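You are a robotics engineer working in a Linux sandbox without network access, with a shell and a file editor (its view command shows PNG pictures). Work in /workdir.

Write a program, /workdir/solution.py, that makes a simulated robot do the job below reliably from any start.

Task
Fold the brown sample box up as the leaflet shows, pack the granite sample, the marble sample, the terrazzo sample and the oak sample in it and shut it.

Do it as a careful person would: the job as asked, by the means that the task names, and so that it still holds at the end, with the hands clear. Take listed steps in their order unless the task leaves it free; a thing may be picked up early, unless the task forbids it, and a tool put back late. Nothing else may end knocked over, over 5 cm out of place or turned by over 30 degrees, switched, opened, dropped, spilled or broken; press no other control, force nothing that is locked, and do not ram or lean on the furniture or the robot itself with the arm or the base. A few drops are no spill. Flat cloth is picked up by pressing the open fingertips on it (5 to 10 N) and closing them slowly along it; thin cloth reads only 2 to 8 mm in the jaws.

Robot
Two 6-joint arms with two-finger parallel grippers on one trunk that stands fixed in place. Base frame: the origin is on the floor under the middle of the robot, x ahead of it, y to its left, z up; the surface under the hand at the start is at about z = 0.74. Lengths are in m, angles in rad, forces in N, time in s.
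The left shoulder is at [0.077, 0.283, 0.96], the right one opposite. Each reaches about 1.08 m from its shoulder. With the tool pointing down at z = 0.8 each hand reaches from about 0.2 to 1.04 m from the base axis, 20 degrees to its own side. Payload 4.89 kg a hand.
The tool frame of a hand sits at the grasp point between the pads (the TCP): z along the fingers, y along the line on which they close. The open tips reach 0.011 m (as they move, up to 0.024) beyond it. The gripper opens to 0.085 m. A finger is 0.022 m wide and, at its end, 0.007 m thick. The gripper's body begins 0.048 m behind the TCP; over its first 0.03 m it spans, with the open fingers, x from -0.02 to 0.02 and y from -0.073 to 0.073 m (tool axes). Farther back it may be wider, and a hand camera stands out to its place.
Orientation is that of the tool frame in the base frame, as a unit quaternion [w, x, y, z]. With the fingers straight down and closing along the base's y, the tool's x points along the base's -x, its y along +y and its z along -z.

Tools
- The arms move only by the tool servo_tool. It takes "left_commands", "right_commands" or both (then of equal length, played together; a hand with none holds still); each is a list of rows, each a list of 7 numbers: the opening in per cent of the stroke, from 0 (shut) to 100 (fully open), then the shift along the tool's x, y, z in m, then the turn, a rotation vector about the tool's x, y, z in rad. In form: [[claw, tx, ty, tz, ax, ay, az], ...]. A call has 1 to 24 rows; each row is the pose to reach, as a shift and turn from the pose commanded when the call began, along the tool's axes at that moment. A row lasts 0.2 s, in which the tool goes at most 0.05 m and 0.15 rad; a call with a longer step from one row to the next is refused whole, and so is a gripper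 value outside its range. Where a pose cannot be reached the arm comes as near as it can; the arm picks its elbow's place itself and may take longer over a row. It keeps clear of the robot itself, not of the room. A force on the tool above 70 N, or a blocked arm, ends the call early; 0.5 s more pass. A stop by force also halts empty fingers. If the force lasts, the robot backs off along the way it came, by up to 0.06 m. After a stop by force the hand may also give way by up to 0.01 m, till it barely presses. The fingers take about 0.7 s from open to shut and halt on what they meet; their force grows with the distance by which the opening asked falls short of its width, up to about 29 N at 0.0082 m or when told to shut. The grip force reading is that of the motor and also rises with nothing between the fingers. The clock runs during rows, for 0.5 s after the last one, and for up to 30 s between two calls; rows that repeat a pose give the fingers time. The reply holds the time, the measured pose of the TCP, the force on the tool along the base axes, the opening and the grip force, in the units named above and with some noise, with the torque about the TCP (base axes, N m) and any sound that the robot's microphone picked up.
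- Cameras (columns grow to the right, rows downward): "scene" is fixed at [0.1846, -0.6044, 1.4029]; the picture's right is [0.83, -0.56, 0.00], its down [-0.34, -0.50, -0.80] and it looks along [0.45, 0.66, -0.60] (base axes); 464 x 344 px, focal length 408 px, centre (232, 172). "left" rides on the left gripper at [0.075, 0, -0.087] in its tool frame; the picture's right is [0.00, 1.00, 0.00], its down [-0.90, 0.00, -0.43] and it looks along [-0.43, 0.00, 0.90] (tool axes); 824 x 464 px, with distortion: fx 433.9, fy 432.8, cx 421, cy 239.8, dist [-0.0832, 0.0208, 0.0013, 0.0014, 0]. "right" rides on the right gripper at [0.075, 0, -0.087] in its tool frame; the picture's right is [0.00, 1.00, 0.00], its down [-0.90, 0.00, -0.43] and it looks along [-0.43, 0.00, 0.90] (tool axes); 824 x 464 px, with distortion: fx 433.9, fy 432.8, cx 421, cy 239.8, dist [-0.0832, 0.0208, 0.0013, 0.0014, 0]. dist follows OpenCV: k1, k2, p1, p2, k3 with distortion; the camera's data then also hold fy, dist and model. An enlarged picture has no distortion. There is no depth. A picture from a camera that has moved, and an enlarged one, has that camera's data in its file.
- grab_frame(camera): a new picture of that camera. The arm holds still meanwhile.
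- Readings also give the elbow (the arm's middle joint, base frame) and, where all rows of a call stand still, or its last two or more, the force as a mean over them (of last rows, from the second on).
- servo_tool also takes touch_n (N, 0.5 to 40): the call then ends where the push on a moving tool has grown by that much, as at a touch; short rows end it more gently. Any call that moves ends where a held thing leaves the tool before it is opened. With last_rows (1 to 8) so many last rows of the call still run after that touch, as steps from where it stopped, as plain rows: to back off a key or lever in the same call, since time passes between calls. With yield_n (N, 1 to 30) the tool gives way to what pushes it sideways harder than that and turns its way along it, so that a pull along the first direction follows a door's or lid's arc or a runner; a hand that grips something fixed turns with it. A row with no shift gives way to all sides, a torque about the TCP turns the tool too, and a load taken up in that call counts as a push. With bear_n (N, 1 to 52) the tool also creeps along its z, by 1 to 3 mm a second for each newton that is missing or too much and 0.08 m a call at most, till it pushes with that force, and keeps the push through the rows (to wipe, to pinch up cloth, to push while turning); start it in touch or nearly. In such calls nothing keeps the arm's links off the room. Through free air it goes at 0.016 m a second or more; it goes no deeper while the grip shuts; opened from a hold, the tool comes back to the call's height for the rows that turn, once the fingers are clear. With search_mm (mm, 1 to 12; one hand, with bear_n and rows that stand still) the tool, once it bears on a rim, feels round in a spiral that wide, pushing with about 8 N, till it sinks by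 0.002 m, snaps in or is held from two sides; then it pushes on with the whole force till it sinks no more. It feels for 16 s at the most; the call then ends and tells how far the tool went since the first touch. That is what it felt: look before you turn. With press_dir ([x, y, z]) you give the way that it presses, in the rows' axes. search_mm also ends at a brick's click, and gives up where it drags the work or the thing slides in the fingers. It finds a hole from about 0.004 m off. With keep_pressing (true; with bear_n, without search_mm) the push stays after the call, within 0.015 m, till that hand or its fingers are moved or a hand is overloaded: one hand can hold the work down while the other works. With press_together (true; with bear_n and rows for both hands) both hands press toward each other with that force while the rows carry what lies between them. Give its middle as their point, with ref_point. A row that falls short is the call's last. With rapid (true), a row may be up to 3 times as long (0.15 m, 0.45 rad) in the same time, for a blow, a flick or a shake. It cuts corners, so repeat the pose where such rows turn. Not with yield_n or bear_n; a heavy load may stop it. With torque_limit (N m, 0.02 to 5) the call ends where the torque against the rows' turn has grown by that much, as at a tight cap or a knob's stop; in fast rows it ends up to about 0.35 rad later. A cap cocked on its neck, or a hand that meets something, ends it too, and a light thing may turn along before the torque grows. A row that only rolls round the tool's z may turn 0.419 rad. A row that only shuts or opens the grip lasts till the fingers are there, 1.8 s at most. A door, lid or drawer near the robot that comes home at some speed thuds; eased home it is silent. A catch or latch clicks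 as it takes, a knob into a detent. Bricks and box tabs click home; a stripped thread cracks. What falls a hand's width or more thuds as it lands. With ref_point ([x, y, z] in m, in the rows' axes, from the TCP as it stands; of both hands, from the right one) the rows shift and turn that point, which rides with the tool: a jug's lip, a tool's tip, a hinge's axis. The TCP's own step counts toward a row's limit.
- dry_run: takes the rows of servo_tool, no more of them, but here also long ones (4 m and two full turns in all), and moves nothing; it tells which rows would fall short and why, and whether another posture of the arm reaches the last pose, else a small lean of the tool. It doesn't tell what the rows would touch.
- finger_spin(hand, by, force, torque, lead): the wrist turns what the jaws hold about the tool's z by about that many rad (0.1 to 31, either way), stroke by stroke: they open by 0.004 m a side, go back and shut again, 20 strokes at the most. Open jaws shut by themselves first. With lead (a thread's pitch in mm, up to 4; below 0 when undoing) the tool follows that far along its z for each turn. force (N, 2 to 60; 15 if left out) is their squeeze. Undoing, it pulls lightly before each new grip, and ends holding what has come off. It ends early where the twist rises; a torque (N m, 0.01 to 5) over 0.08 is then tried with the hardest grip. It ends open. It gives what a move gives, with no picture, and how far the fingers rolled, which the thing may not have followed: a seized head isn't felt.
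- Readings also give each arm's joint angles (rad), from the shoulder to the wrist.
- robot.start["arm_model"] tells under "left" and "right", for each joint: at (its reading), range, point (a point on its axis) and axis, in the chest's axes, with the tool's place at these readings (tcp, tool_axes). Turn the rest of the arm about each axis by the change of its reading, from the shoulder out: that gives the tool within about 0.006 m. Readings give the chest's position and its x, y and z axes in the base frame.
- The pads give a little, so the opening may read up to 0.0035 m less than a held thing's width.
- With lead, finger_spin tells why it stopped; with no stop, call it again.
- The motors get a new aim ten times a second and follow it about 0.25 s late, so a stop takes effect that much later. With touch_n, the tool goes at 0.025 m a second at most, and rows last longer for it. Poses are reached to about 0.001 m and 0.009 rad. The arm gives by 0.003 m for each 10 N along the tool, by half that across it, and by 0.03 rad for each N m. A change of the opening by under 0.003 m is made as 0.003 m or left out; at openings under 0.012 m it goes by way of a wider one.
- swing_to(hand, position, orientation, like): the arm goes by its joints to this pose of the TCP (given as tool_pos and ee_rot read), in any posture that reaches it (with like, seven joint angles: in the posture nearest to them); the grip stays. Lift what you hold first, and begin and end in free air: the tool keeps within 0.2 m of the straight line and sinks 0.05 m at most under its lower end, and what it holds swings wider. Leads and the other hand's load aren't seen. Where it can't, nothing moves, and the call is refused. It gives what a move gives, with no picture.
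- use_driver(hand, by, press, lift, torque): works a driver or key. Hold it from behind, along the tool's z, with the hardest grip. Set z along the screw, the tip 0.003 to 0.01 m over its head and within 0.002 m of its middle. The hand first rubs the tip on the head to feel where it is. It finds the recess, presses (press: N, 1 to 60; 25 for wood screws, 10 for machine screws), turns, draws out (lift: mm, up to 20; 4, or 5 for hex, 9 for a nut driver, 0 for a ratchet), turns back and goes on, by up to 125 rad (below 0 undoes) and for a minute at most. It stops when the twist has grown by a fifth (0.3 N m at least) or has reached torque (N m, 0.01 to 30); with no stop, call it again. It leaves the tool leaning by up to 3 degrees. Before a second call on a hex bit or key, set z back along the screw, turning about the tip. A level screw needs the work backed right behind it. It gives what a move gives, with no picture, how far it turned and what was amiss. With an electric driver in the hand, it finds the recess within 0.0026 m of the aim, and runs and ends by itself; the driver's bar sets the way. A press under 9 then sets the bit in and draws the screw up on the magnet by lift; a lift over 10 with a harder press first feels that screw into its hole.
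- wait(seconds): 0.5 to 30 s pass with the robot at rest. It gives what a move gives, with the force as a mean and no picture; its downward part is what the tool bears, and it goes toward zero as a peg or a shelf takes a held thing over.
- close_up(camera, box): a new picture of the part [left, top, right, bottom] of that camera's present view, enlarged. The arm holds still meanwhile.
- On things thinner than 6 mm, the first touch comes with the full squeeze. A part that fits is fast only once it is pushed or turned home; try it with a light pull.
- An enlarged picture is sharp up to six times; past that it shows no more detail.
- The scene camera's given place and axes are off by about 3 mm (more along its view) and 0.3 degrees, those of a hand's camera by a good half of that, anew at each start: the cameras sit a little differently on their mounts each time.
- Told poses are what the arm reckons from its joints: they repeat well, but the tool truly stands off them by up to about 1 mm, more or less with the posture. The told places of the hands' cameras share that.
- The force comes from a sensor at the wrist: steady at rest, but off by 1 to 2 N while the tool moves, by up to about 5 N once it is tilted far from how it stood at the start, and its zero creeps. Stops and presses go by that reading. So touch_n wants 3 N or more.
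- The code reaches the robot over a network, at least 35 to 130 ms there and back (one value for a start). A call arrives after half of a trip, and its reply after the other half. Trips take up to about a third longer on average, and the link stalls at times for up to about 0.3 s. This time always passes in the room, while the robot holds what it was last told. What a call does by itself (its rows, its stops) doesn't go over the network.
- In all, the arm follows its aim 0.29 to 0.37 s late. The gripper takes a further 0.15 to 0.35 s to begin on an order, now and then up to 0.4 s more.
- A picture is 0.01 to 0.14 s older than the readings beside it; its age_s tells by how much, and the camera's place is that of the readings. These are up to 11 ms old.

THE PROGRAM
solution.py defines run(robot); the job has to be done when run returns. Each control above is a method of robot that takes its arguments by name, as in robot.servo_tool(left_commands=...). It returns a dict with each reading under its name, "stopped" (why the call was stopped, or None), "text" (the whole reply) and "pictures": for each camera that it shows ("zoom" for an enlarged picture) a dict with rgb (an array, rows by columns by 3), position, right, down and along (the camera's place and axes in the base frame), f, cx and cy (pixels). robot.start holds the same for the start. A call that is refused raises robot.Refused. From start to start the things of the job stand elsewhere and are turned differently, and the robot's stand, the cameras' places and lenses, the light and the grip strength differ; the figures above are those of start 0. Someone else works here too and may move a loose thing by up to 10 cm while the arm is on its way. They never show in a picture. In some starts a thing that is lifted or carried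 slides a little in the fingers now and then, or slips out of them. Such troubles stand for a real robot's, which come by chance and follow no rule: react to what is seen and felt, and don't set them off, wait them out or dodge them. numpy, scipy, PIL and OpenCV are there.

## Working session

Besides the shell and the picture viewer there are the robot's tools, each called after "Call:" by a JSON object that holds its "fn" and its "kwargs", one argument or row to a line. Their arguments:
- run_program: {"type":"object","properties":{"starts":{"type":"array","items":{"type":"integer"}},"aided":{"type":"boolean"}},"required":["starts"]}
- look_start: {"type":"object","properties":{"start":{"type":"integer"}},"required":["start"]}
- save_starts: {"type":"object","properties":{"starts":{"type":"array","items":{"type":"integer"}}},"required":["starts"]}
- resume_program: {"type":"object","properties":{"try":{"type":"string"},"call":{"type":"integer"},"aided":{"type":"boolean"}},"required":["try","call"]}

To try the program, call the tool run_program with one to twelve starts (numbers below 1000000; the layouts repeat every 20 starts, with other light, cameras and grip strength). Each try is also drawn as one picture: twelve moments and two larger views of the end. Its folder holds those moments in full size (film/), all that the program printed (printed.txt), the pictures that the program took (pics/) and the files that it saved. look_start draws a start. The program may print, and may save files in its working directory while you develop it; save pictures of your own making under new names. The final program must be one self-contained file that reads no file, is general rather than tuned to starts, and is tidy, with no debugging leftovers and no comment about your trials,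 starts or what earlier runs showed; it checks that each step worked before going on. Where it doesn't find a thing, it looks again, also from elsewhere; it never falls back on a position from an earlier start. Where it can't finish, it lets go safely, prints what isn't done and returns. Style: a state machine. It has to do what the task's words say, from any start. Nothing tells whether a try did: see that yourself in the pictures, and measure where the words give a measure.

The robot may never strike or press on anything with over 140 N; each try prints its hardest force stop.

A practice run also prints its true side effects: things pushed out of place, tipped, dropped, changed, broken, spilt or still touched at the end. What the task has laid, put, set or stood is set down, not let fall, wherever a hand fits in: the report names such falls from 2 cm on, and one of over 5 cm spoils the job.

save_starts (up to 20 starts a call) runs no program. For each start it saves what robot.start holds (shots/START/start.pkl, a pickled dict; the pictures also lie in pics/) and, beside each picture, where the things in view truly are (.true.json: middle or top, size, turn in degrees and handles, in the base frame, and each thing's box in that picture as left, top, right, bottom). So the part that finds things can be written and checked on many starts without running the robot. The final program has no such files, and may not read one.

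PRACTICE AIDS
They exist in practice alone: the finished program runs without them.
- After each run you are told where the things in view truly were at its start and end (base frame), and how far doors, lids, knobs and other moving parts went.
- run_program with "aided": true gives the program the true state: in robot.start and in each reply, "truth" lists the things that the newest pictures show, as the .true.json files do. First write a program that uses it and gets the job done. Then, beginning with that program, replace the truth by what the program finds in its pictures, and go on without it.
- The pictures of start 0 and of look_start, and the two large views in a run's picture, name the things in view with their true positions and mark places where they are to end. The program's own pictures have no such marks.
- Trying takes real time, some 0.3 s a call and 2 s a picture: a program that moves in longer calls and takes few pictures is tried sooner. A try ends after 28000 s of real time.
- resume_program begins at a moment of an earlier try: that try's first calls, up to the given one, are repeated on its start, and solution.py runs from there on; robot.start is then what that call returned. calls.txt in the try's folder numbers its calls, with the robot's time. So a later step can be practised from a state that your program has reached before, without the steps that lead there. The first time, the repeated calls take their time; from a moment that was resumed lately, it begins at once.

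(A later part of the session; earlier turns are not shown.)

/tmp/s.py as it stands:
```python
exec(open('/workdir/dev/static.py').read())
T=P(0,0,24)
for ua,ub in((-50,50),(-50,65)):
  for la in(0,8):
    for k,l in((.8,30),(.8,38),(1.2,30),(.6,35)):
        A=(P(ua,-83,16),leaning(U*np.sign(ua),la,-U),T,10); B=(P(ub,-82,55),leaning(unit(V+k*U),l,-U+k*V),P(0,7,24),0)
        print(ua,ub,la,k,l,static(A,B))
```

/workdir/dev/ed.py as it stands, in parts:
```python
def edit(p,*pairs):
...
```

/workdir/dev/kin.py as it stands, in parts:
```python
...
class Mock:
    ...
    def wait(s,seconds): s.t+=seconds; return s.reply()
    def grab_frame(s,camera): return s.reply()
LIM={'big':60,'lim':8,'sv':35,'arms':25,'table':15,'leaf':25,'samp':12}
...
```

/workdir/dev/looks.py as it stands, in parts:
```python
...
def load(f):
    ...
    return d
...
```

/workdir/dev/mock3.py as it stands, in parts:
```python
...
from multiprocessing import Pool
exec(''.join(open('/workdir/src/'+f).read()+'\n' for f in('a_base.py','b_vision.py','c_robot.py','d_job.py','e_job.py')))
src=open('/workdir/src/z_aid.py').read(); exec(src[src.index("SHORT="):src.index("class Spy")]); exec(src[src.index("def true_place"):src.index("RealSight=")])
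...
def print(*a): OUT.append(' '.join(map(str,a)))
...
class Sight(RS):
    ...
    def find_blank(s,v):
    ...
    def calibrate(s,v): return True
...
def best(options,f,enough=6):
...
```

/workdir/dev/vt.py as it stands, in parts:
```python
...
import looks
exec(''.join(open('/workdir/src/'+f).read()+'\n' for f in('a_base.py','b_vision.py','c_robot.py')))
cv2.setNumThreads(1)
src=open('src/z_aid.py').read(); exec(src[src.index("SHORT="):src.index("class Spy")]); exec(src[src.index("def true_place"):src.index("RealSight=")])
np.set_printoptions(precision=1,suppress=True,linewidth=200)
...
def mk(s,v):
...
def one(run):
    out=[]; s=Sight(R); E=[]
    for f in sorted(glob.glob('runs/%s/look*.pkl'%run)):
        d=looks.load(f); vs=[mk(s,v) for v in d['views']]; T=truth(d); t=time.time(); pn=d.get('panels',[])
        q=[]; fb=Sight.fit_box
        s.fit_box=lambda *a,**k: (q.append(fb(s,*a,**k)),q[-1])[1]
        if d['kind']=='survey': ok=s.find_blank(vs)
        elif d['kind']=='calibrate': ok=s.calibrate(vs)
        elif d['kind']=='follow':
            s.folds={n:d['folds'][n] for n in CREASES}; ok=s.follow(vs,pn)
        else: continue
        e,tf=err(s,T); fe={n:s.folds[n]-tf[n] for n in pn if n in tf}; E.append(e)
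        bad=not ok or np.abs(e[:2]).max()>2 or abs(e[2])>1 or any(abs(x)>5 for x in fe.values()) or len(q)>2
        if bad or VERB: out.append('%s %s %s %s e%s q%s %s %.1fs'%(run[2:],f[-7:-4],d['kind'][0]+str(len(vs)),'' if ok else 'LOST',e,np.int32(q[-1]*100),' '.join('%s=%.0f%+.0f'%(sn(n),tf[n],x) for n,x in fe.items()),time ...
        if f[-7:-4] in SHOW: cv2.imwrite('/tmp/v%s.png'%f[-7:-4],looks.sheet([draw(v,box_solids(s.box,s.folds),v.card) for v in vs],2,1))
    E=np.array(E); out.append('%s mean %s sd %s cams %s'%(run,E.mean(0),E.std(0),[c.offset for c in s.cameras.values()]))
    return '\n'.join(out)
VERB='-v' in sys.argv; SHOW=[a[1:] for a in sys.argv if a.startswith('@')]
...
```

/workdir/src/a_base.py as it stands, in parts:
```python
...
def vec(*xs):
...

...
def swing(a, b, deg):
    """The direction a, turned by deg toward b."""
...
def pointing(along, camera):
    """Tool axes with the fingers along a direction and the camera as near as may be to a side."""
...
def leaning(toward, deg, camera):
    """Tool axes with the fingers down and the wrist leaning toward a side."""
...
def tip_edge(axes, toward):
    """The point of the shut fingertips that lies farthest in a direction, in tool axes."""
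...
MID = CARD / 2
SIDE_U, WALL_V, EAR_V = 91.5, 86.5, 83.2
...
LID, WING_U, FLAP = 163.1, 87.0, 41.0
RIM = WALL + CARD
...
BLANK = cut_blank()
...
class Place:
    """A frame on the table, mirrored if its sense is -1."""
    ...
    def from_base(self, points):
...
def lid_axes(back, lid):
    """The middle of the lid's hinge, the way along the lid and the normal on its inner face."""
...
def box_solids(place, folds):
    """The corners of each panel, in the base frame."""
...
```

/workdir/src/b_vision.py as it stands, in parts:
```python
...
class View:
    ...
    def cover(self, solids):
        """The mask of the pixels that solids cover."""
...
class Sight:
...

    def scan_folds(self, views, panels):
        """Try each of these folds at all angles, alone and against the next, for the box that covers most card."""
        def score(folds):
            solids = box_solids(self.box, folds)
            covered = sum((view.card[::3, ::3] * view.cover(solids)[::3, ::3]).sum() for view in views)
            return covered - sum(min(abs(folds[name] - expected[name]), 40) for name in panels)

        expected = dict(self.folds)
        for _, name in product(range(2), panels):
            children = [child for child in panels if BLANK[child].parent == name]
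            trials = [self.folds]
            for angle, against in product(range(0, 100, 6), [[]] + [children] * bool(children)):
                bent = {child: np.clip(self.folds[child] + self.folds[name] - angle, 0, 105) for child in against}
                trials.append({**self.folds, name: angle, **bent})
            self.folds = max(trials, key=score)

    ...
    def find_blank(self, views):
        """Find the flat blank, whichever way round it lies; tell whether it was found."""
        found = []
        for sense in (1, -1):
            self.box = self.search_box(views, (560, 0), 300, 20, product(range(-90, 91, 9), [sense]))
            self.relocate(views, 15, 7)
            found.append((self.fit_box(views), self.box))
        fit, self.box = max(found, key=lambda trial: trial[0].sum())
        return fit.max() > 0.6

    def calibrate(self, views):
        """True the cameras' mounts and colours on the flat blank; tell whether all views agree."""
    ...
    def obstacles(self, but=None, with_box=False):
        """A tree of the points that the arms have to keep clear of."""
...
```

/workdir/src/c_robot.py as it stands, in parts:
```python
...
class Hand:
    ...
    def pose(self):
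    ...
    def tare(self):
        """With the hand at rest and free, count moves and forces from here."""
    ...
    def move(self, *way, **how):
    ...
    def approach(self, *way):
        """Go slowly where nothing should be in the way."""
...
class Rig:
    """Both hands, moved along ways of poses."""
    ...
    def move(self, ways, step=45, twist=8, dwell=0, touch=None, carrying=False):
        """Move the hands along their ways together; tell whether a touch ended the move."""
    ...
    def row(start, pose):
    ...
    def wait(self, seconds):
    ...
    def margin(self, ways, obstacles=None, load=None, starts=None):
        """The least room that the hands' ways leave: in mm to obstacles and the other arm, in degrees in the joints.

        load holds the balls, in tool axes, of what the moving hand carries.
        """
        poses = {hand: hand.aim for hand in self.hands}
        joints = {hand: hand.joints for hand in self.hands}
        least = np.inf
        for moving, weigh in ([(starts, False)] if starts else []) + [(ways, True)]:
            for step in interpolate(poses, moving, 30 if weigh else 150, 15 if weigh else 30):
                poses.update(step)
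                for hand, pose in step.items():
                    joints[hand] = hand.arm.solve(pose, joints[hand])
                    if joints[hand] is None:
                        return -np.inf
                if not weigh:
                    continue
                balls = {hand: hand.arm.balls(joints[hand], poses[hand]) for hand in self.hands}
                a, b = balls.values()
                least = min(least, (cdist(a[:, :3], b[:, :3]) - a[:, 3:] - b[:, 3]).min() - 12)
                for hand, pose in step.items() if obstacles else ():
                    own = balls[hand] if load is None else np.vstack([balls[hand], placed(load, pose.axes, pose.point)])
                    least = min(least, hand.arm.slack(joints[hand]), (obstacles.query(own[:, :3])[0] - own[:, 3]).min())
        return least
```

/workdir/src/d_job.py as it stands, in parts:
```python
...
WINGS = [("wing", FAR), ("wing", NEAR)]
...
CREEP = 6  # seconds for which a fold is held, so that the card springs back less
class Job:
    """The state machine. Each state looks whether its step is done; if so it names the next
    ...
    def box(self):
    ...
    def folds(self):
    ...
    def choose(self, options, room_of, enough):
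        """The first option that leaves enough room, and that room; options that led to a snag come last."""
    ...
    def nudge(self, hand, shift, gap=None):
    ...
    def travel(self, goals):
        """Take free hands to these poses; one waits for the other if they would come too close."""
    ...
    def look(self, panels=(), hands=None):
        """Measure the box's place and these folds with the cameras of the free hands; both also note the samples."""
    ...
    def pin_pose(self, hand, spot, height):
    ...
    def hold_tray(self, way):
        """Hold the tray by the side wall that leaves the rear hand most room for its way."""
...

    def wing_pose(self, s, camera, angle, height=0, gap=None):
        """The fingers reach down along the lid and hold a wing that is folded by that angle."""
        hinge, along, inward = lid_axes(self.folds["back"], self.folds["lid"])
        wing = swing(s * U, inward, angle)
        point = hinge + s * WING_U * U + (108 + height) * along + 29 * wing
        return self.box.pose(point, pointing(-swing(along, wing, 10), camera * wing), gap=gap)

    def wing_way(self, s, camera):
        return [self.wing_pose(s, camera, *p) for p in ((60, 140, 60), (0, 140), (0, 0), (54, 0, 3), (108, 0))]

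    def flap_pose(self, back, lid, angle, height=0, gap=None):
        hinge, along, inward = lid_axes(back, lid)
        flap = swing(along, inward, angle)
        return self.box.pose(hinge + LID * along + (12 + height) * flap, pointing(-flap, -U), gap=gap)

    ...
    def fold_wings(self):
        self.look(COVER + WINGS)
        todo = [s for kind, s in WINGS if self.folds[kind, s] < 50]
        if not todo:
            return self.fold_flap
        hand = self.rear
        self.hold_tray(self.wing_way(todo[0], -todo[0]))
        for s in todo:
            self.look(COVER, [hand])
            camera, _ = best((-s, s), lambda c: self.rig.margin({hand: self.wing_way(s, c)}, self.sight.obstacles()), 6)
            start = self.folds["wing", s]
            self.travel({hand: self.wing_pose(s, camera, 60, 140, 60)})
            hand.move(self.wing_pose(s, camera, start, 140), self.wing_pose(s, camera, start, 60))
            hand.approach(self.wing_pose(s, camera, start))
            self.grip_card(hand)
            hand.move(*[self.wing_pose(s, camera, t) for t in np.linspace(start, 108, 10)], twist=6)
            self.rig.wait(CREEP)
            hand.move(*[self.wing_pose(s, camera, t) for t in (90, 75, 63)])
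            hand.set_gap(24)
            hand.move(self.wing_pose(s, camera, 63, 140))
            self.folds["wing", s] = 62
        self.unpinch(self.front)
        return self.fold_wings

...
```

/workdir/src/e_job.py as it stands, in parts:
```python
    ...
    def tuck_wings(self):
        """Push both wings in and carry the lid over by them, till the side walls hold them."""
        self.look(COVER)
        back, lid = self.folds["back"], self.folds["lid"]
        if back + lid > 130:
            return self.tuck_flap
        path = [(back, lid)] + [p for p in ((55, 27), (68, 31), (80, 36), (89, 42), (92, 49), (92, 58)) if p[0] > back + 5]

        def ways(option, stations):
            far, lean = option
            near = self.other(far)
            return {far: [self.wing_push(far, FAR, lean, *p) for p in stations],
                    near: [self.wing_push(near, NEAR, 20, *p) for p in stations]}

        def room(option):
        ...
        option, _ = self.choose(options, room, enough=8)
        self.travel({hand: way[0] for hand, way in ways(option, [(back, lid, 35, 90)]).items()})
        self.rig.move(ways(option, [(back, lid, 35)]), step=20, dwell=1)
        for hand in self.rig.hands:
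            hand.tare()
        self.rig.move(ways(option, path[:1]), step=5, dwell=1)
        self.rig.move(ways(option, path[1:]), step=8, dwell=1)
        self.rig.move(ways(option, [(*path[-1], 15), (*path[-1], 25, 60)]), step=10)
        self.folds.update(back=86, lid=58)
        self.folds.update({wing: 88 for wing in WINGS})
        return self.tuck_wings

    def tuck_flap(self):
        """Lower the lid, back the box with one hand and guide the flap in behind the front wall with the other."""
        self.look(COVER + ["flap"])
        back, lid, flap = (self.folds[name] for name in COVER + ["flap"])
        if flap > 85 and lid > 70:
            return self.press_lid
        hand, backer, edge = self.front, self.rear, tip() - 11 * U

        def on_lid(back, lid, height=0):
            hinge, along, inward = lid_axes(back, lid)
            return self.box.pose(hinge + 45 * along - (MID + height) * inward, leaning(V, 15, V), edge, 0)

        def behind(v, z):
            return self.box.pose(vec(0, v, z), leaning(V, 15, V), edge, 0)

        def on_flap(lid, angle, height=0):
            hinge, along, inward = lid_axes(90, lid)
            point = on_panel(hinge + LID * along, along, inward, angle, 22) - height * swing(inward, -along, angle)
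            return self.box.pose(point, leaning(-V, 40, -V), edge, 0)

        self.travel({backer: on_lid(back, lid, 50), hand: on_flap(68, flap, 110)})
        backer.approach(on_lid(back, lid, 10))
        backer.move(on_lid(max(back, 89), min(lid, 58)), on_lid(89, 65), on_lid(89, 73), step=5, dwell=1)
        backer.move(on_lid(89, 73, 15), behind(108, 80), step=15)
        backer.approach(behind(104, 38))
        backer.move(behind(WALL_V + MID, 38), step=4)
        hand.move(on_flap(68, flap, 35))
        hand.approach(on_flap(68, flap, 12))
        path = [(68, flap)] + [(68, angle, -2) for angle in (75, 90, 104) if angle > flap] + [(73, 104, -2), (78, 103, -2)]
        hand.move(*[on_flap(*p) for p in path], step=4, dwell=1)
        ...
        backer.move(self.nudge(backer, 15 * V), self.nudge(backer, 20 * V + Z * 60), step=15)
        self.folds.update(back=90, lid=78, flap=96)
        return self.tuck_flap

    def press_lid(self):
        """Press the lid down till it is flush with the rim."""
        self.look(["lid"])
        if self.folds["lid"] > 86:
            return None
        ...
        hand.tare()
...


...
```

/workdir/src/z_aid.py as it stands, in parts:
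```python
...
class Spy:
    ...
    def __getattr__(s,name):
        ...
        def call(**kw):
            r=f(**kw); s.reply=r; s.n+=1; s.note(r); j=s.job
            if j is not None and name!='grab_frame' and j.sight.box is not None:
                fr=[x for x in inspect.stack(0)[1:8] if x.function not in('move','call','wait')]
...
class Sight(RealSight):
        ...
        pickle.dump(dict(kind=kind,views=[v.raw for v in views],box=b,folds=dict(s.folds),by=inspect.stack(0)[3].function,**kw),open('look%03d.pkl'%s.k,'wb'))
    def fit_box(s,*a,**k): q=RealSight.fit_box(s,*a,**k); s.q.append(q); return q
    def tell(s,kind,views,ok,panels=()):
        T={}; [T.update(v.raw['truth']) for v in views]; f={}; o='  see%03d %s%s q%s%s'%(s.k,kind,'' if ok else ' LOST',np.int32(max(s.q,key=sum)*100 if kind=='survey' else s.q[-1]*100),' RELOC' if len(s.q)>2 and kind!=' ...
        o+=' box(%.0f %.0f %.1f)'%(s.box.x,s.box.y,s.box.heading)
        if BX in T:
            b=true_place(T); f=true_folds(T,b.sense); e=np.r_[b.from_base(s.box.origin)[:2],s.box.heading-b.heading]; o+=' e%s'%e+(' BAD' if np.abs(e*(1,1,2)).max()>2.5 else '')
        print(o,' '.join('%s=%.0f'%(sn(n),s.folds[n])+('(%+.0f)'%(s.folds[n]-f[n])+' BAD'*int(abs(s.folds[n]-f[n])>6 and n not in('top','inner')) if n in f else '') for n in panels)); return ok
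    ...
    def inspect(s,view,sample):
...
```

```bash
cd /workdir && f() { sed 's/ [RL][fb]e*=[0-9]*//g; s/ [FTI]=[0-9]*//g' | cut -c1-190; }; grep -B8 -A3 "^58 " runs/036_start113/log.txt | f; echo; grep "spot\|inspect\|^pack" runs/036_start107/log.txt | f; echo; grep "tuck_flap\|see04" runs/036_start116/log.txt | grep -v "travel\|approach" | sed 's/ [RL][sw]=[0-9]*//g' | f | head -24
```

```text
50 t106 travel<look B(-0 15 7)F(4 2 53) Rs=78 |1 -1
  see006 look q[87] box(445 -103 -15.5) e[-1.1  1.5 -0.1] 
52 t109 travel<pry A(-158 -31 61)F(-0 -1 0) B(-1 15 7)F(4 1 53) Rs=78 |1 -1
53 t112 approach<pry A(-159 -31 7)F(-1 -1 1) B(-1 15 7)F(4 2 53) Rs=78 |1 -1
54 t114 pry<raise_sides A(-156 -30 -0)F(-1 0 3) B(-1 15 7)F(4 2 53) Rs=78 |0 -2
55 t115 bear<pry A(-156 -30 -0)F(-1 1 2) B(-1 15 7)F(4 2 53) Rs=78 |0 -2
56 t116 bear<pry A(-156 -30 -0)F(-1 -1 7) B(-1 15 7)F(4 2 53) Rs=78 |0 -2
57 t117 bear<pry A(-156 -30 -0)F(-0 -0 4) B(-1 15 7)F(4 2 53) Rs=78 |0 -2
58 t118 pry<raise_sides A(-151 -30 -0)F(-1 0 2) B(-1 15 8)F(-0 0 5) Rs=78 |0 -2 !['stopped in row 4 (right hand): the force on the tool passed its limit at 70 N (the readings are from after 
raise_sides: stopped in row 4 (right hand): the force on the tool passed its limit at 70 N (the readings are from after the stop); the commanded pose is now the measured one
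59 t119 ease_off<back_off A(-151 -30 -0)F(-0 0 0) B(-1 15 8)F(-1 0 3) Rs=78 |0 -2
60 t121 back_off<back_off A(-151 -30 -0)F(-1 0 0) B(-1 46 59)F(0 -1 0) Rs=78 |0 -2

  spot survey: g(782 283 115)e(-5 -9 -89) m(828 -52 50)e(-1 -0 1) o(699 -516 137)e(-0 0 -0) t(833 -278 43)e(1 0 -1) packed 
  inspect granite was (782 283 115) (787 292 25) e(0 -0 1)
pack: the sample is not where it was
  inspect granite was (787 292 25) (789 291 24) e(2 -1 0)
  inspect marble was (828 -52 50) (829 -54 49) e(-0 -2 0)
  inspect terrazzo was (833 -278 43) (831 -277 44) e(-1 1 -0)
  inspect oak was (699 -516 137) (699 -515 137) e(0 1 0)

  see040 look q[98 95] box(543 -33 6.0) e[0.9 0.4 0.2] ba=39(-1) li=25(+2)
  see041 look q[96 96] box(543 -34 5.9) e[ 0.6 -0.3  0.2] ba=91(+0) li=52(-0)
  see042 look q[96 96] box(543 -34 5.9) e[ 0.8 -0.3  0.2] ba=91(+0) li=52(+0) fl=62(-0)
349 t838 tuck_flap A(1 -162 176)F(1 0 1) B(1 56 65)F(-0 1 5) B=90 Lid=68 Fl=62 |-1 -1
350 t840 tuck_flap A(1 -162 176)F(1 -0 0) B(0 119 78)F(-0 -0 -0) B=90 Lid=68 Fl=62 |-1 -1
352 t844 tuck_flap A(1 -162 176)F(2 0 -0) B(0 99 35)F(-1 -0 1) B=90 Lid=68 Fl=62 |-1 -1
353 t846 tuck_flap A(0 -113 119)F(2 0 0) B(0 99 35)F(0 -0 1) B=90 Lid=68 Fl=62 |-1 -1
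355 t852 tuck_flap A(1 -81 57)F(-0 -3 2) B(0 99 35)F(0 2 1) B=89 Lid=76 Fl=102 |-1 0
356 t854 tuck_flap A(0 -121 116)F(-1 -0 1) B(0 99 35)F(1 1 0) B=89 Lid=76 Fl=62 |-1 -1
357 t857 tuck_flap A(0 -121 115)F(-1 0 1) B(0 119 95)F(1 0 0) B=89 Lid=76 Fl=62 |-1 -1
  see043 look q[95 96] box(543 -35 5.8) e[1.  0.2 0.2] ba=88(-1) li=77(+1) fl=62(-0)
363 t872 tuck_flap A(1 -162 176)F(-1 0 0) B(0 55 63)F(-1 1 -0) B=89 Lid=76 Fl=62 |-1 -0
364 t874 tuck_flap A(1 -162 176)F(-1 0 0) B(-1 119 77)F(-0 -0 -0) B=89 Lid=76 Fl=62 |-1 -0
366 t878 tuck_flap A(1 -162 176)F(-1 0 0) B(1 100 36)F(0 2 -0) B=89 Lid=76 Fl=62 |-1 -0
367 t879 tuck_flap A(0 -114 118)F(-1 0 0) B(1 99 36)F(-0 1 -0) B=90 Lid=76 Fl=62 |-1 -0
369 t885 tuck_flap A(0 -83 58)F(-1 -7 8) B(1 101 36)F(-0 6 -0) B=87 Lid=88 Fl=45 |0 -0
370 t887 tuck_flap A(-1 -121 115)F(0 0 -0) B(0 99 36)F(-0 2 -1) B=89 Lid=86 Fl=49 |0 -0
371 t889 tuck_flap A(-1 -121 115)F(0 0 -0) B(0 119 96)F(-0 1 -0) B=89 Lid=86 Fl=50 |0 -0
  see044 look q[96 96] box(543 -35 6.1) e[ 0.3  0.1 -0.1] ba=88(-1) li=87(+1) fl=49(-1)
377 t904 tuck_flap A(-1 -144 194)F(-0 -0 0) B(0 55 63)F(-0 1 0) B=89 Lid=86 |-0 -0
378 t906 tuck_flap A(-1 -144 194)F(0 -0 0) B(-0 119 77)F(0 0 -1) B=89 Lid=86 Fl=50 |-0 -0
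380 t911 tuck_flap A(-1 -144 194)F(0 -1 0) B(0 99 36)F(1 2 -0) B=89 Lid=86 Fl=50 |-0 -0
381 t912 tuck_flap A(-0 -109 128)F(-0 -0 -0) B(-0 99 36)F(1 2 0) B=89 Lid=86 Fl=50 |-0 -1
383 t918 tuck_flap A(1 -82 60)F(-1 -2 14) B(-0 99 36)F(1 0 0) B=90 Lid=86 Fl=44 |-0 -1
```

```bash
cd /workdir && export OMP_NUM_THREADS=1 OPENBLAS_NUM_THREADS=1 && python3 dev/vt.py 036_start114 @046 @030 && python3 -c "
import cv2,numpy as np
cv2.imwrite('/tmp/v.png',np.vstack([cv2.imread('/tmp/v046.png'),cv2.imread('/tmp/v030.png')]))"
```

```text
6_start114 001 s4  e[-3.4 -1.3 -0.1] q[93 94 43 93]  4.8s
6_start114 019 f2  e[-0.2  0.9  0.4] q[96 96] fr=89-1 to=93-9 in=86+8 1.1s
6_start114 030 f2  e[0.3 1.4 0.1] q[95 90] ba=39-1 li=23+2 fl=62-20 1.2s
6_start114 046 f2  e[-0.4 -0.3  0.2] q[77 74] ba=88-0 li=77+1 fl=64+31 1.1s
036_start114 mean [-0.3  0.5  0.1] sd [0.6 0.6 0.2] cams [array([-1.7, -0.5,  1.8, -0.1, -0.1,  0. ,  0.5]), array([ 0.1,  1.5,  1.7, -0.1, -0. , -0. ,  0.8])]
```

View /tmp/v.png

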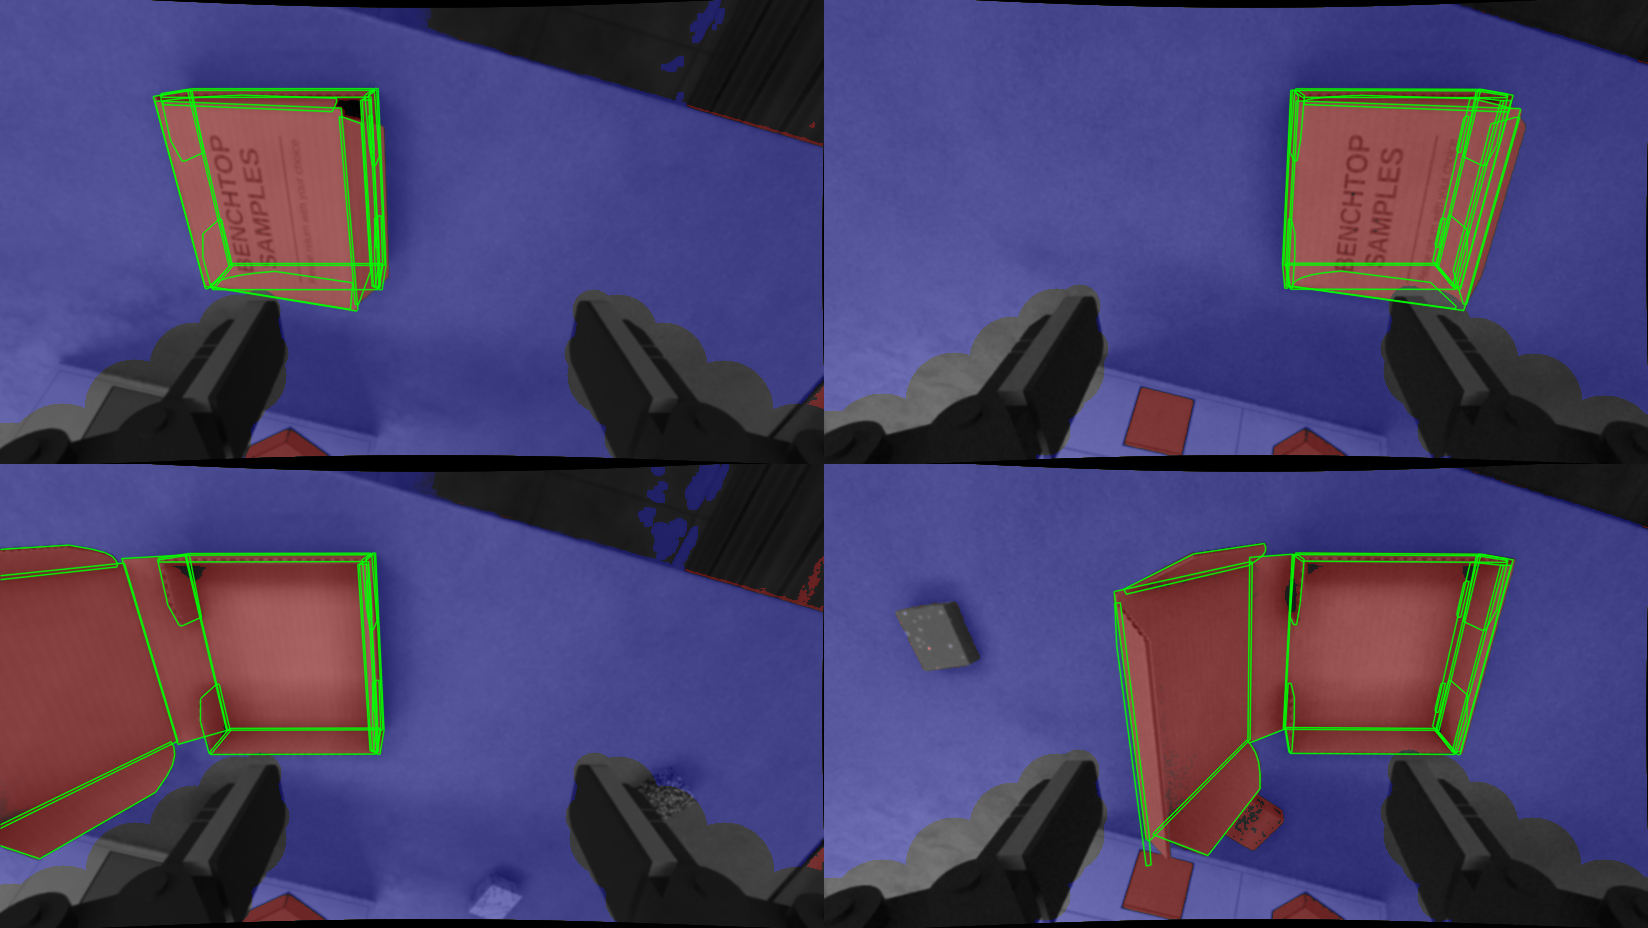

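```bash
cd /workdir && export OMP_NUM_THREADS=1 OPENBLAS_NUM_THREADS=1 && cat > dev/x5.py <<'EOF'
import sys; sys.path.insert(0,'/workdir/dev')
from vt import *
def setup(run,k):
    s=Sight(R); a,b=[[mk(s,v) for v in looks.load('runs/%s/look%03d.pkl'%(run,i))['views']] for i in(1,2)]; s.find_blank(a); s.calibrate(b)
    d=looks.load('runs/%s/look%03d.pkl'%(run,k)); s.box=Place(*d['box']); s.folds=dict(d['folds']); return s,[mk(s,v) for v in d['views']],d
if __name__=='__main__':
  for run,k in(('036_start114',46),('036_start114',30),('036_start111',44)):
    s,vs,d=setup(run,k); print({n:round(s.folds[n]) for n in d['panels']}); s.fit_box(vs)
    sc=lambda f:[int((v.card[::3,::3]*v.cover(box_solids(s.box,f))[::3,::3]).sum()) for v in vs]
    base=np.array(sc(s.folds))
    print([(a,list(map(int,np.array(sc({**s.folds,'flap':a}))-base))) for a in range(30,100,6)])
    s.scan_folds(vs,d['panels']); print({n:round(s.folds[n]) for n in d['panels']}); print(s.fit_box(vs,d['panels']),{n:round(s.folds[n]) for n in d['panels']})
EOF
python3 dev/x5.py
```

```text
{'back': 90, 'lid': 78, 'flap': 96}
[(30, [-252, -305]), (36, [-227, -205]), (42, [-183, -103]), (48, [-144, -12]), (54, [-93, 97]), (60, [-40, 158]), (66, [19, 60]), (72, [34, 3]), (78, [2, 3]), (84, [2, 1]), (90, [1, 1]), (96, [0, 0])]
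{'back': 90, 'lid': 72, 'flap': 96}
[0.8 0.7] {'back': 88, 'lid': 77, 'flap': 95}
{'back': 38, 'lid': 26, 'flap': 61}
[(30, [0, -261]), (36, [0, -55]), (42, [0, 20]), (48, [0, 0]), (54, [0, 13]), (60, [0, 0]), (66, [0, -17]), (72, [0, -17]), (78, [0, -22]), (84, [0, -23]), (90, [0, -28]), (96, [0, -28])]
{'back': 36, 'lid': 28, 'flap': 42}
[1.  0.9] {'back': 38, 'lid': 25, 'flap': 42}
{'back': 90, 'lid': 78, 'flap': 96}
[(30, [-344, -199]), (36, [-248, -171]), (42, [-150, -134]), (48, [-52, -88]), (54, [54, -34]), (60, [149, 22]), (66, [59, 77]), (72, [5, 40]), (78, [5, 2]), (84, [3, 2]), (90, [2, 1]), (96, [0, 0])]
{'back': 90, 'lid': 72, 'flap': 96}
[0.7 0.8] {'back': 88, 'lid': 79, 'flap': 96}
```

```bash
cd /workdir && cat > dev/e9.py <<'EOF'
def run(robot):
    job=Job(robot); job.sight.box=Place(508,97,18); job.folds.update(back=42,lid=22); hand=job.rear; P=builtins.print
    def wp(s,camera,tilt,angle,height=0):
        hinge, along, inward = lid_axes(42,22); wing = swing(s * U, inward, angle)
        point = hinge + s * WING_U * U + (108 + height) * along + 29 * wing
        return job.box.pose(point, pointing(-swing(along, wing, tilt), camera * wing), gap=60)
    first=True
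    for camera in(1,-1):
        for tilt in (10,0,-10,25):
            way=[wp(-1,camera,tilt,*p) for p in((60,140),(0,140),(0,60),(0,0),(27,0),(54,0),(81,0),(108,0))]
            r=robot.dry_run(left_commands=[Rig.row(hand.aim,p) for p in way])
            if first: P({k:v for k,v in r.items() if k not in('pictures','truth')}); first=False
            P(camera,tilt,round(job.rig.margin({hand:way},cKDTree([[0,0,0]]),starts={hand:way[:1]}),1) ,r['text'][:600])
EOF
python3 dev/build.py dev extra=dev/e9.py
```

```text
(no output)
```

Call:
{"fn": "run_program", "kwargs": {
  "starts": [109],
  "aided": true
}}

```text
start 109: the program ran to its end; ended at 1 s after 8 calls; force stops 0; side effects: none; picture: runs/037_start109/film.png
truly, at the start (base frame, m): brown sample box middle [0.498, 0.097, 0.741], turned 18.0 degrees; granite sample middle [0.636, 0.362, 0.75], turned 1.0 degrees; brown sample box inside top [0.498, 0.099, 0.743], turned 18.0 degrees; marble sample middle [0.472, 0.485, 0.75], turned 44.0 degrees; terrazzo sample middle [0.669, -0.198, 0.75], turned -113.0 degrees; oak sample middle [0.665, -0.082, 0.75], turned 140.0 degrees; brown sample box right lid wing middle [0.53, 0.34, 0.741], turned to 0.0 degrees (shut 90.0, open 0.0); brown sample box lid middle [0.43, 0.304, 0.741], turned to 0.0 degrees (shut 90.0, open 0.0); brown sample box lid flap middle [0.399, 0.4, 0.741], turned to 0.0 degrees (shut 90.0, open 0.0); brown sample box inner wall middle [0.55, -0.061, 0.741], turned to -0.0 degrees (shut 90.0, open 0.0); brown sample box right back ear middle [0.574, 0.239, 0.741], turned to 0.0 degrees (shut 90.0, open 0.0); brown sample box wall top middle [0.542, -0.035, 0.741], turned to -0.0 degrees (shut 90.0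, open 0.0); brown sample box back wall middle [0.463, 0.203, 0.741], turned to -0.0 degrees (shut 90.0, open 0.0); brown sample box left lid wing middle [0.329, 0.274, 0.741], turned to 0.0 degrees (shut 90.0, open 0.0); brown sample box front wall middle [0.533, -0.008, 0.741], turned to -0.0 degrees (shut 90.0, open 0.0); brown sample box right front ear middle [0.644, 0.027, 0.741], turned to -0.0 degrees (shut 90.0, open 0.0)
truly, at the end (base frame, m): brown sample box middle [0.498, 0.097, 0.741], turned 18.0 degrees; granite sample middle [0.636, 0.362, 0.75], turned 1.0 degrees; brown sample box inside top [0.498, 0.099, 0.743], turned 18.0 degrees; marble sample middle [0.472, 0.485, 0.75], turned 44.0 degrees; terrazzo sample middle [0.669, -0.198, 0.75], turned -113.0 degrees; oak sample middle [0.665, -0.082, 0.75], turned 140.0 degrees; brown sample box right lid wing middle [0.53, 0.34, 0.741], turned to 0.0 degrees (shut 90.0, open 0.0); brown sample box lid middle [0.43, 0.304, 0.741], turned to 0.0 degrees (shut 90.0, open 0.0); brown sample box lid flap middle [0.399, 0.4, 0.741], turned to 0.0 degrees (shut 90.0, open 0.0); brown sample box inner wall middle [0.55, -0.061, 0.741], turned to -0.0 degrees (shut 90.0, open 0.0); brown sample box right back ear middle [0.574, 0.239, 0.741], turned to 0.0 degrees (shut 90.0, open 0.0); brown sample box wall top middle [0.542, -0.035, 0.741], turned to -0.0 degrees (shut 90.0, open 0.0); brown sample box back wall middle [0.463, 0.203, 0.741], turned to -0.0 degrees (shut 90.0, open 0.0); brown sample box left lid wing middle [0.329, 0.274, 0.741], turned to 0.0 degrees (shut 90.0, open 0.0); brown sample box front wall middle [0.533, -0.008, 0.741], turned to -0.0 degrees (shut 90.0, open 0.0); brown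 sample box right front ear middle [0.644, 0.027, 0.741], turned to -0.0 degrees (shut 90.0, open 0.0)
truly, parts that move: brown sample box right lid wing turns from 90 (shut) to 0 (open) degrees: 0 at the start, 0 to 0 on the way, 0 at the end; brown sample box lid turns from 90 (shut) to 0 (open) degrees: 0 at the start, 0 to 0 on the way, 0 at the end; brown sample box lid flap turns from 90 (shut) to 0 (open) degrees: 0 at the start, 0 to 0 on the way, 0 at the end; brown sample box inner wall turns from 90 (shut) to 0 (open) degrees: -0 at the start, -0 to -0 on the way, -0 at the end; brown sample box right back ear turns from 90 (shut) to 0 (open) degrees: 0 at the start, 0 to 0 on the way, 0 at the end; brown sample box wall top turns from 90 (shut) to 0 (open) degrees: -0 at the start, -0 to -0 on the way, -0 at the end; brown sample box back wall turns from 90 (shut) to 0 (open) degrees: -0 at the start, -0 to -0 on the way, -0 at the end; brown sample box left lid wing turns from 90 (shut) to 0 (open) degrees: 0 at the start, 0 to 0 on the way, 0 at the end
{'stopped': None, 'text': "left hand would fall short: row 4 (row 4: the arm would meet the robot's body; short by 0.006 m and 0.0 rad; another posture of the arm reaches the last pose)", 'left hand would fall short': "row 4 (row 4: the arm would meet the robot's body; short by 0.006 m and 0.0 rad; another posture of the arm reaches the last pose)"}
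1 10 -3.2 left hand would fall short: row 4 (row 4: the arm would meet the robot's body; short by 0.006 m and 0.0 rad; another posture of the arm reaches the last pose)
1 0 2.9 every row is in reach
1 -10 2.8 every row is in reach
1 25 -inf left hand would fall short: row 3, 4, 5, 6, 7 (row 3: the arm would meet the robot's body; short by 0.024 m and 0.0 rad; another posture of the arm reaches the last pose)
-1 10 -inf left hand would fall short: row 2, 3, 4 (row 2: joint 6 at its end (1 is at the shoulder); short by 0.006 m and 0.157 rad; another posture of the arm reaches the last pose)
-1 0 -inf left hand would fall short: row 2, 3 (row 2: joint 6 at its end (1 is at the shoulder); short by 0.007 m and 0.244 rad; another posture of the arm reaches the last pose)
-1 -10 -inf left hand would fall short: row 2, 3, 4 (row 2: joint 6 at its end (1 is at the shoulder); short by 0.009 m and 0.332 rad; another posture of the arm reaches the last pose)
-1 25 -inf left hand would fall short: row 2, 3, 4, 5, 6, 7 (row 2: joint 6 at its end (1 is at the shoulder); short by 0.004 m and 0.07 rad; another posture of the arm reaches the last pose)
```

```bash
cd /workdir && cat > /tmp/e.py <<'EOF'
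import sys; sys.path.insert(0,'dev'); from ed import edit
edit('b_vision.py',
(("    def scan_folds","    def fit_box"),'''    def scan_folds(self, views, panels, expected):
        """Try each of these folds at all angles, alone and against the next, for the box that covers most card."""
        def score(folds):
            solids = box_solids(self.box, folds)
            covered = sum((view.card[::3, ::3] * view.cover(solids)[::3, ::3]).sum() for view in views)
            return covered - 1.5 * sum(min(abs(folds[name] - expected[name]), 30) for name in panels)

        for name in reversed(panels):
            children = [child for child in panels if BLANK[child].parent == name]
            trials = [self.folds]
            for angle, against in product(range(0, 100, 6), [[]] + [children] * bool(children)):
                bent = {child: np.clip(self.folds[child] + self.folds[name] - angle, 0, 105) for child in against}
                trials.append({**self.folds, name: angle, **bent})
            self.folds = max(trials, key=score)

'''),
('''            self.fit_box(views)
            self.scan_folds(views, panels)
            if self.fit_box(views, panels).mean() > 0.65:
                return True
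''','''            fit = self.fit_box(views, panels)
            for _ in range(2 if panels else 0):
                self.scan_folds(views, panels, folds)
                fit = self.fit_box(views, panels)
            if fit.mean() > 0.65:
                return True
'''))
edit('c_robot.py',
('''        least = np.inf
''','''        least, steps = np.inf, []
'''),
('''                poses.update(step)
''','''                poses.update(step)
                steps.append(dict(poses))
'''),
('''        return least
''','''        return least - 50 if least > -10 and self.falls_short(steps) else least

    def falls_short(self, steps):
        """Ask the robot whether it would fail to reach any of these poses."""
        steps = steps[::-1][::len(steps) // self.ROWS + 1][::-1]
        orders = {f"{hand.name}_commands": [self.row(hand.aim, step[hand]) for step in steps] for hand in self.hands}
        with suppress(self.robot.Refused):
            return "fall short" in self.robot.dry_run(**orders)["text"]
        return False
'''))
edit('d_job.py',
(("    def wing_pose","    def flap_pose"),'''    def wing_pose(self, s, hold, angle, height=0, gap=None):
        """The fingers reach down along the lid and hold a wing that is folded by that angle."""
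        camera, lean = hold
        hinge, along, inward = lid_axes(self.folds["back"], self.folds["lid"])
        wing = swing(s * U, inward, angle)
        point = hinge + s * WING_U * U + (108 + height) * along + 29 * wing
        return self.box.pose(point, pointing(-swing(along, wing, lean), -s * camera * wing), gap=gap)

    def wing_way(self, s, hold=(1, 10)):
        return [self.wing_pose(s, hold, *p) for p in ((60, 140, 60), (0, 140), (0, 0), (54, 0, 3), (108, 0))]

'''),
("self.hold_tray(self.wing_way(todo[0], -todo[0]))","self.hold_tray(self.wing_way(todo[0]))"),
('''            camera, _ = best((-s, s), lambda c: self.rig.margin({hand: self.wing_way(s, c)}, self.sight.obstacles()), 6)
''','''            holds = [(camera, lean) for lean in (10, 4, 0) for camera in (1, -1)]
            hold, _ = self.choose(holds, lambda h: self.rig.margin({hand: self.wing_way(s, h)}, self.sight.obstacles()), 2)
'''),
("self.wing_pose(s, camera, ","self.wing_pose(s, hold, "))
edit('e_job.py',
("(92, 49), (92, 58))","(92, 49), (92, 65))"),
("self.folds.update(back=86, lid=58)","self.folds.update(back=90, lid=61)"),
('''        if flap > 85 and lid > 70:
            return self.press_lid
''','''        if lid > 72:
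            return self.press_lid
'''),
("along, inward, angle, 22)","along, inward, angle, 16)"),
("return self.box.pose(point, leaning(-V, 40, -V), edge, 0)","return self.box.pose(point, leaning(-V, 32, -V), edge, 0)"),
("backer.move(on_lid(max(back, 89), min(lid, 58)), on_lid(89, 65), on_lid(89, 73), step=5, dwell=1)","backer.move(on_lid(89, min(lid, 65)), on_lid(89, 73), step=5, dwell=1)"),
("backer.move(behind(WALL_V + MID, 38), step=4)","backer.move(behind(WALL_V, 38), step=4)"),
("[(73, 104, -2), (78, 103, -2)]","[(73, 104, -2), (78, 103, -2), (82, 98, -2)]"),
("self.folds.update(back=90, lid=78, flap=96)","self.folds.update(back=90, lid=81, flap=94)"),
(('''        self.look(["lid"])''','def run(robot)'),'''        self.look(["lid", "flap"])
        if self.folds["flap"] < 78:
            return self.reopen
        if self.folds["lid"] > 87:
            return None
        hand, spot = self.front, vec(0, -55, 0)
        self.travel({hand: self.pin_pose(hand, spot, 110)})
        hand.tare()
        hand.move(self.pin_pose(hand, spot, RIM - 0.5), step=4, dwell=1, touch=12)
        self.rig.wait(CREEP)
        hand.move(self.nudge(hand, Z * 20), step=10)
        self.folds.update(back=89, lid=91, flap=89)
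        return self.press_lid

    def reopen(self):
        """The flap has stayed outside: lift the lid by it till it springs open, and begin again."""
        hand, axes = self.front, leaning(-V, 55, -U)

        def under(v, z):
            return self.box.pose(vec(0, v, z), axes, tip_edge(axes, V), 0)

        self.travel({hand: under(-150, 70)})
        hand.approach(under(-150, 28), under(-125, 28))
        hand.move(under(-91, 28), under(-91, 58), under(-80, 80), under(-58, 124), under(-14, 175), step=8)
        hand.move(under(-80, 190), step=20)
        self.folds.update(dict.fromkeys(WINGS, 62), back=39, lid=22, flap=45)
        return self.fold_wings


'''))
edit('z_aid.py',("if j is not None and name!='grab_frame' and","if name=='dry_run' and 'short' in r['text']: print('  dry',inspect.stack(0)[3].function,r['text'][:110])\n            if j is not None and name not in('grab_frame','dry_run') and"),
("len(s.q)>2 and kind!='survey'","len(s.q)>(3 if panels else 1) and kind!='survey'"),
("e=np.r_[b.from_base(s.box.origin)[:2],s.box.heading-b.heading]; o+=' e%s'%e+(' BAD' if np.abs(e*(1,1,2)).max()>2.5 else '')","e=np.r_[b.from_base(s.box.origin)[:2],s.box.heading-b.heading]; o+=' e%s'%e+(' BAD' if np.abs(e*(1,1,2)).max()>(2.9 if kind!='survey' else 6) else '')"))
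EOF
python3 /tmp/e.py; sed -i 's/or len(q)>2$/or len(q)>3/; s/if len(q)>2 else/if len(q)>3 else/; s/any(abs(x)>5 for x in fe.values())/any(abs(x)>5 for n,x in fe.items() if n not in("top","inner"))/; s/np.abs(e\[:2\]).max()>2 or/np.abs(e[:2]).max()>(2.5 if d["kind"]!="survey" else 6) or/' dev/vt.py
python3 - <<'EOF'
s=open('/workdir/dev/kin.py').read()
s=s.replace("    def grab_frame(s,camera)","    def dry_run(s,**kw): return {'text':''}\n    def grab_frame(s,camera)")
open('/workdir/dev/kin.py','w').write(s)
s=open('/workdir/dev/vt.py').read()
s=s.replace("""%(run,E.mean(0),E.std(0),[c.offset for c in s.cameras.values()]))""","""%(run,E.mean(0),E.std(0),[c.offset for c in s.cameras.values()] if VERB else ''))""")
open('/workdir/dev/vt.py','w').write(s)
EOF
export OMP_NUM_THREADS=1 OPENBLAS_NUM_THREADS=1; time timeout 570 python3 dev/vt.py 036_start114 036_start111 036_start116 036_start105 035_start4 035_start6 036_start103 036_start117 036_start119 034_start6
```

```text
036_start114 mean [-0.3  0.5  0.1] sd [0.6 0.6 0.2] cams 
6_start111 014 f2  e[0.4 0.9 0.3] q[78 88] fr=0-7 to=-0+7 in=-0+7 1.9s
036_start111 mean [0.4 0.3 0.2] sd [0.4 0.9 0.1] cams 
6_start116 044 f2  e[ 0.3 -0.   0. ] q[80 65] ba=89-1 li=86-7 fl=50+47 1.6s
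6_start116 045 f2  e[0.4 0.1 0.1] q[80 63] ba=89-1 li=86-8 fl=47+51 1.6s
036_start116 mean [0.5 0.8 0.1] sd [0.7 0.6 0.1] cams 
6_start105 006 f1  e[-0.6  3.   0.3] q[84]  0.3s
6_start105 014 f2  e[ 0.4 -0.3  0.3] q[89 80] fr=0-11 to=-0+10 in=-0+15 2.0s
6_start105 023 f2  e[0.1 1.2 0. ] q[88 88] ba=44-4 li=23+6 wiF=0+1 wiN=0-0 1.8s
6_start105 025 f1  e[ 0.4 -3.1 -0.1] q[94] ba=43-3 1.2s
6_start105 026 f2  e[0.6 0.9 0.1] q[92 88] ba=43-1 li=23+3 wiF=62+6 wiN=62+1 1.8s
036_start105 mean [0.2 0.4 0.1] sd [0.5 1.5 0.1] cams 
5_start4 043 f2  e[ 0.9 -1.2  0. ] q[96 96] ba=90-1 li=90-1 fl=-1+6 1.9s
035_start4 mean [ 1.1 -0.2 -0. ] sd [0.6 0.6 0.2] cams 
5_start6 023 f2  e[ 1.3 -0.9  0. ] q[92 90] ba=44-5 li=24+6 wiF=0+0 wiN=0-1 1.8s
035_start6 mean [ 1.1 -0.6 -0. ] sd [0.6 0.5 0.1] cams 
6_start103 044 f2  e[-0.4  0.8 -0.1] q[97 96] ba=87+1 li=86-1 fl=91+6 1.9s
036_start103 mean [-0.4  0.9 -0.1] sd [0.4 0.4 0.1] cams 
6_start117 025 f2  e[ 0.2 -0.5  0.2] q[93 95] ba=44-4 li=23+5 1.6s
6_start117 026 f2  e[ 0.  -0.3  0.2] q[93 94] ba=44-5 li=23+6 wiF=0+0 wiN=0+1 1.9s
6_start117 027 f1  e[-0.2 -1.7  0.1] q[93] ba=44-6 1.2s
6_start117 029 f2  e[ 0.5 -0.7  0.2] q[94 94] ba=39-4 li=23+5 wiF=62-0 wiN=62+1 2.1s
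036_start117 mean [ 0.1 -0.3  0.1] sd [0.5 0.5 0.1] cams 
036_start119 mean [ 1.5 -0.6  0. ] sd [0.5 0.7 0.1] cams 
034_start6 mean [ 0.5 -0.1 -0.1] sd [0.4 0.6 0.1] cams 
real	5m12.660s
user	9m40.158s
sys	0m12.877s
```

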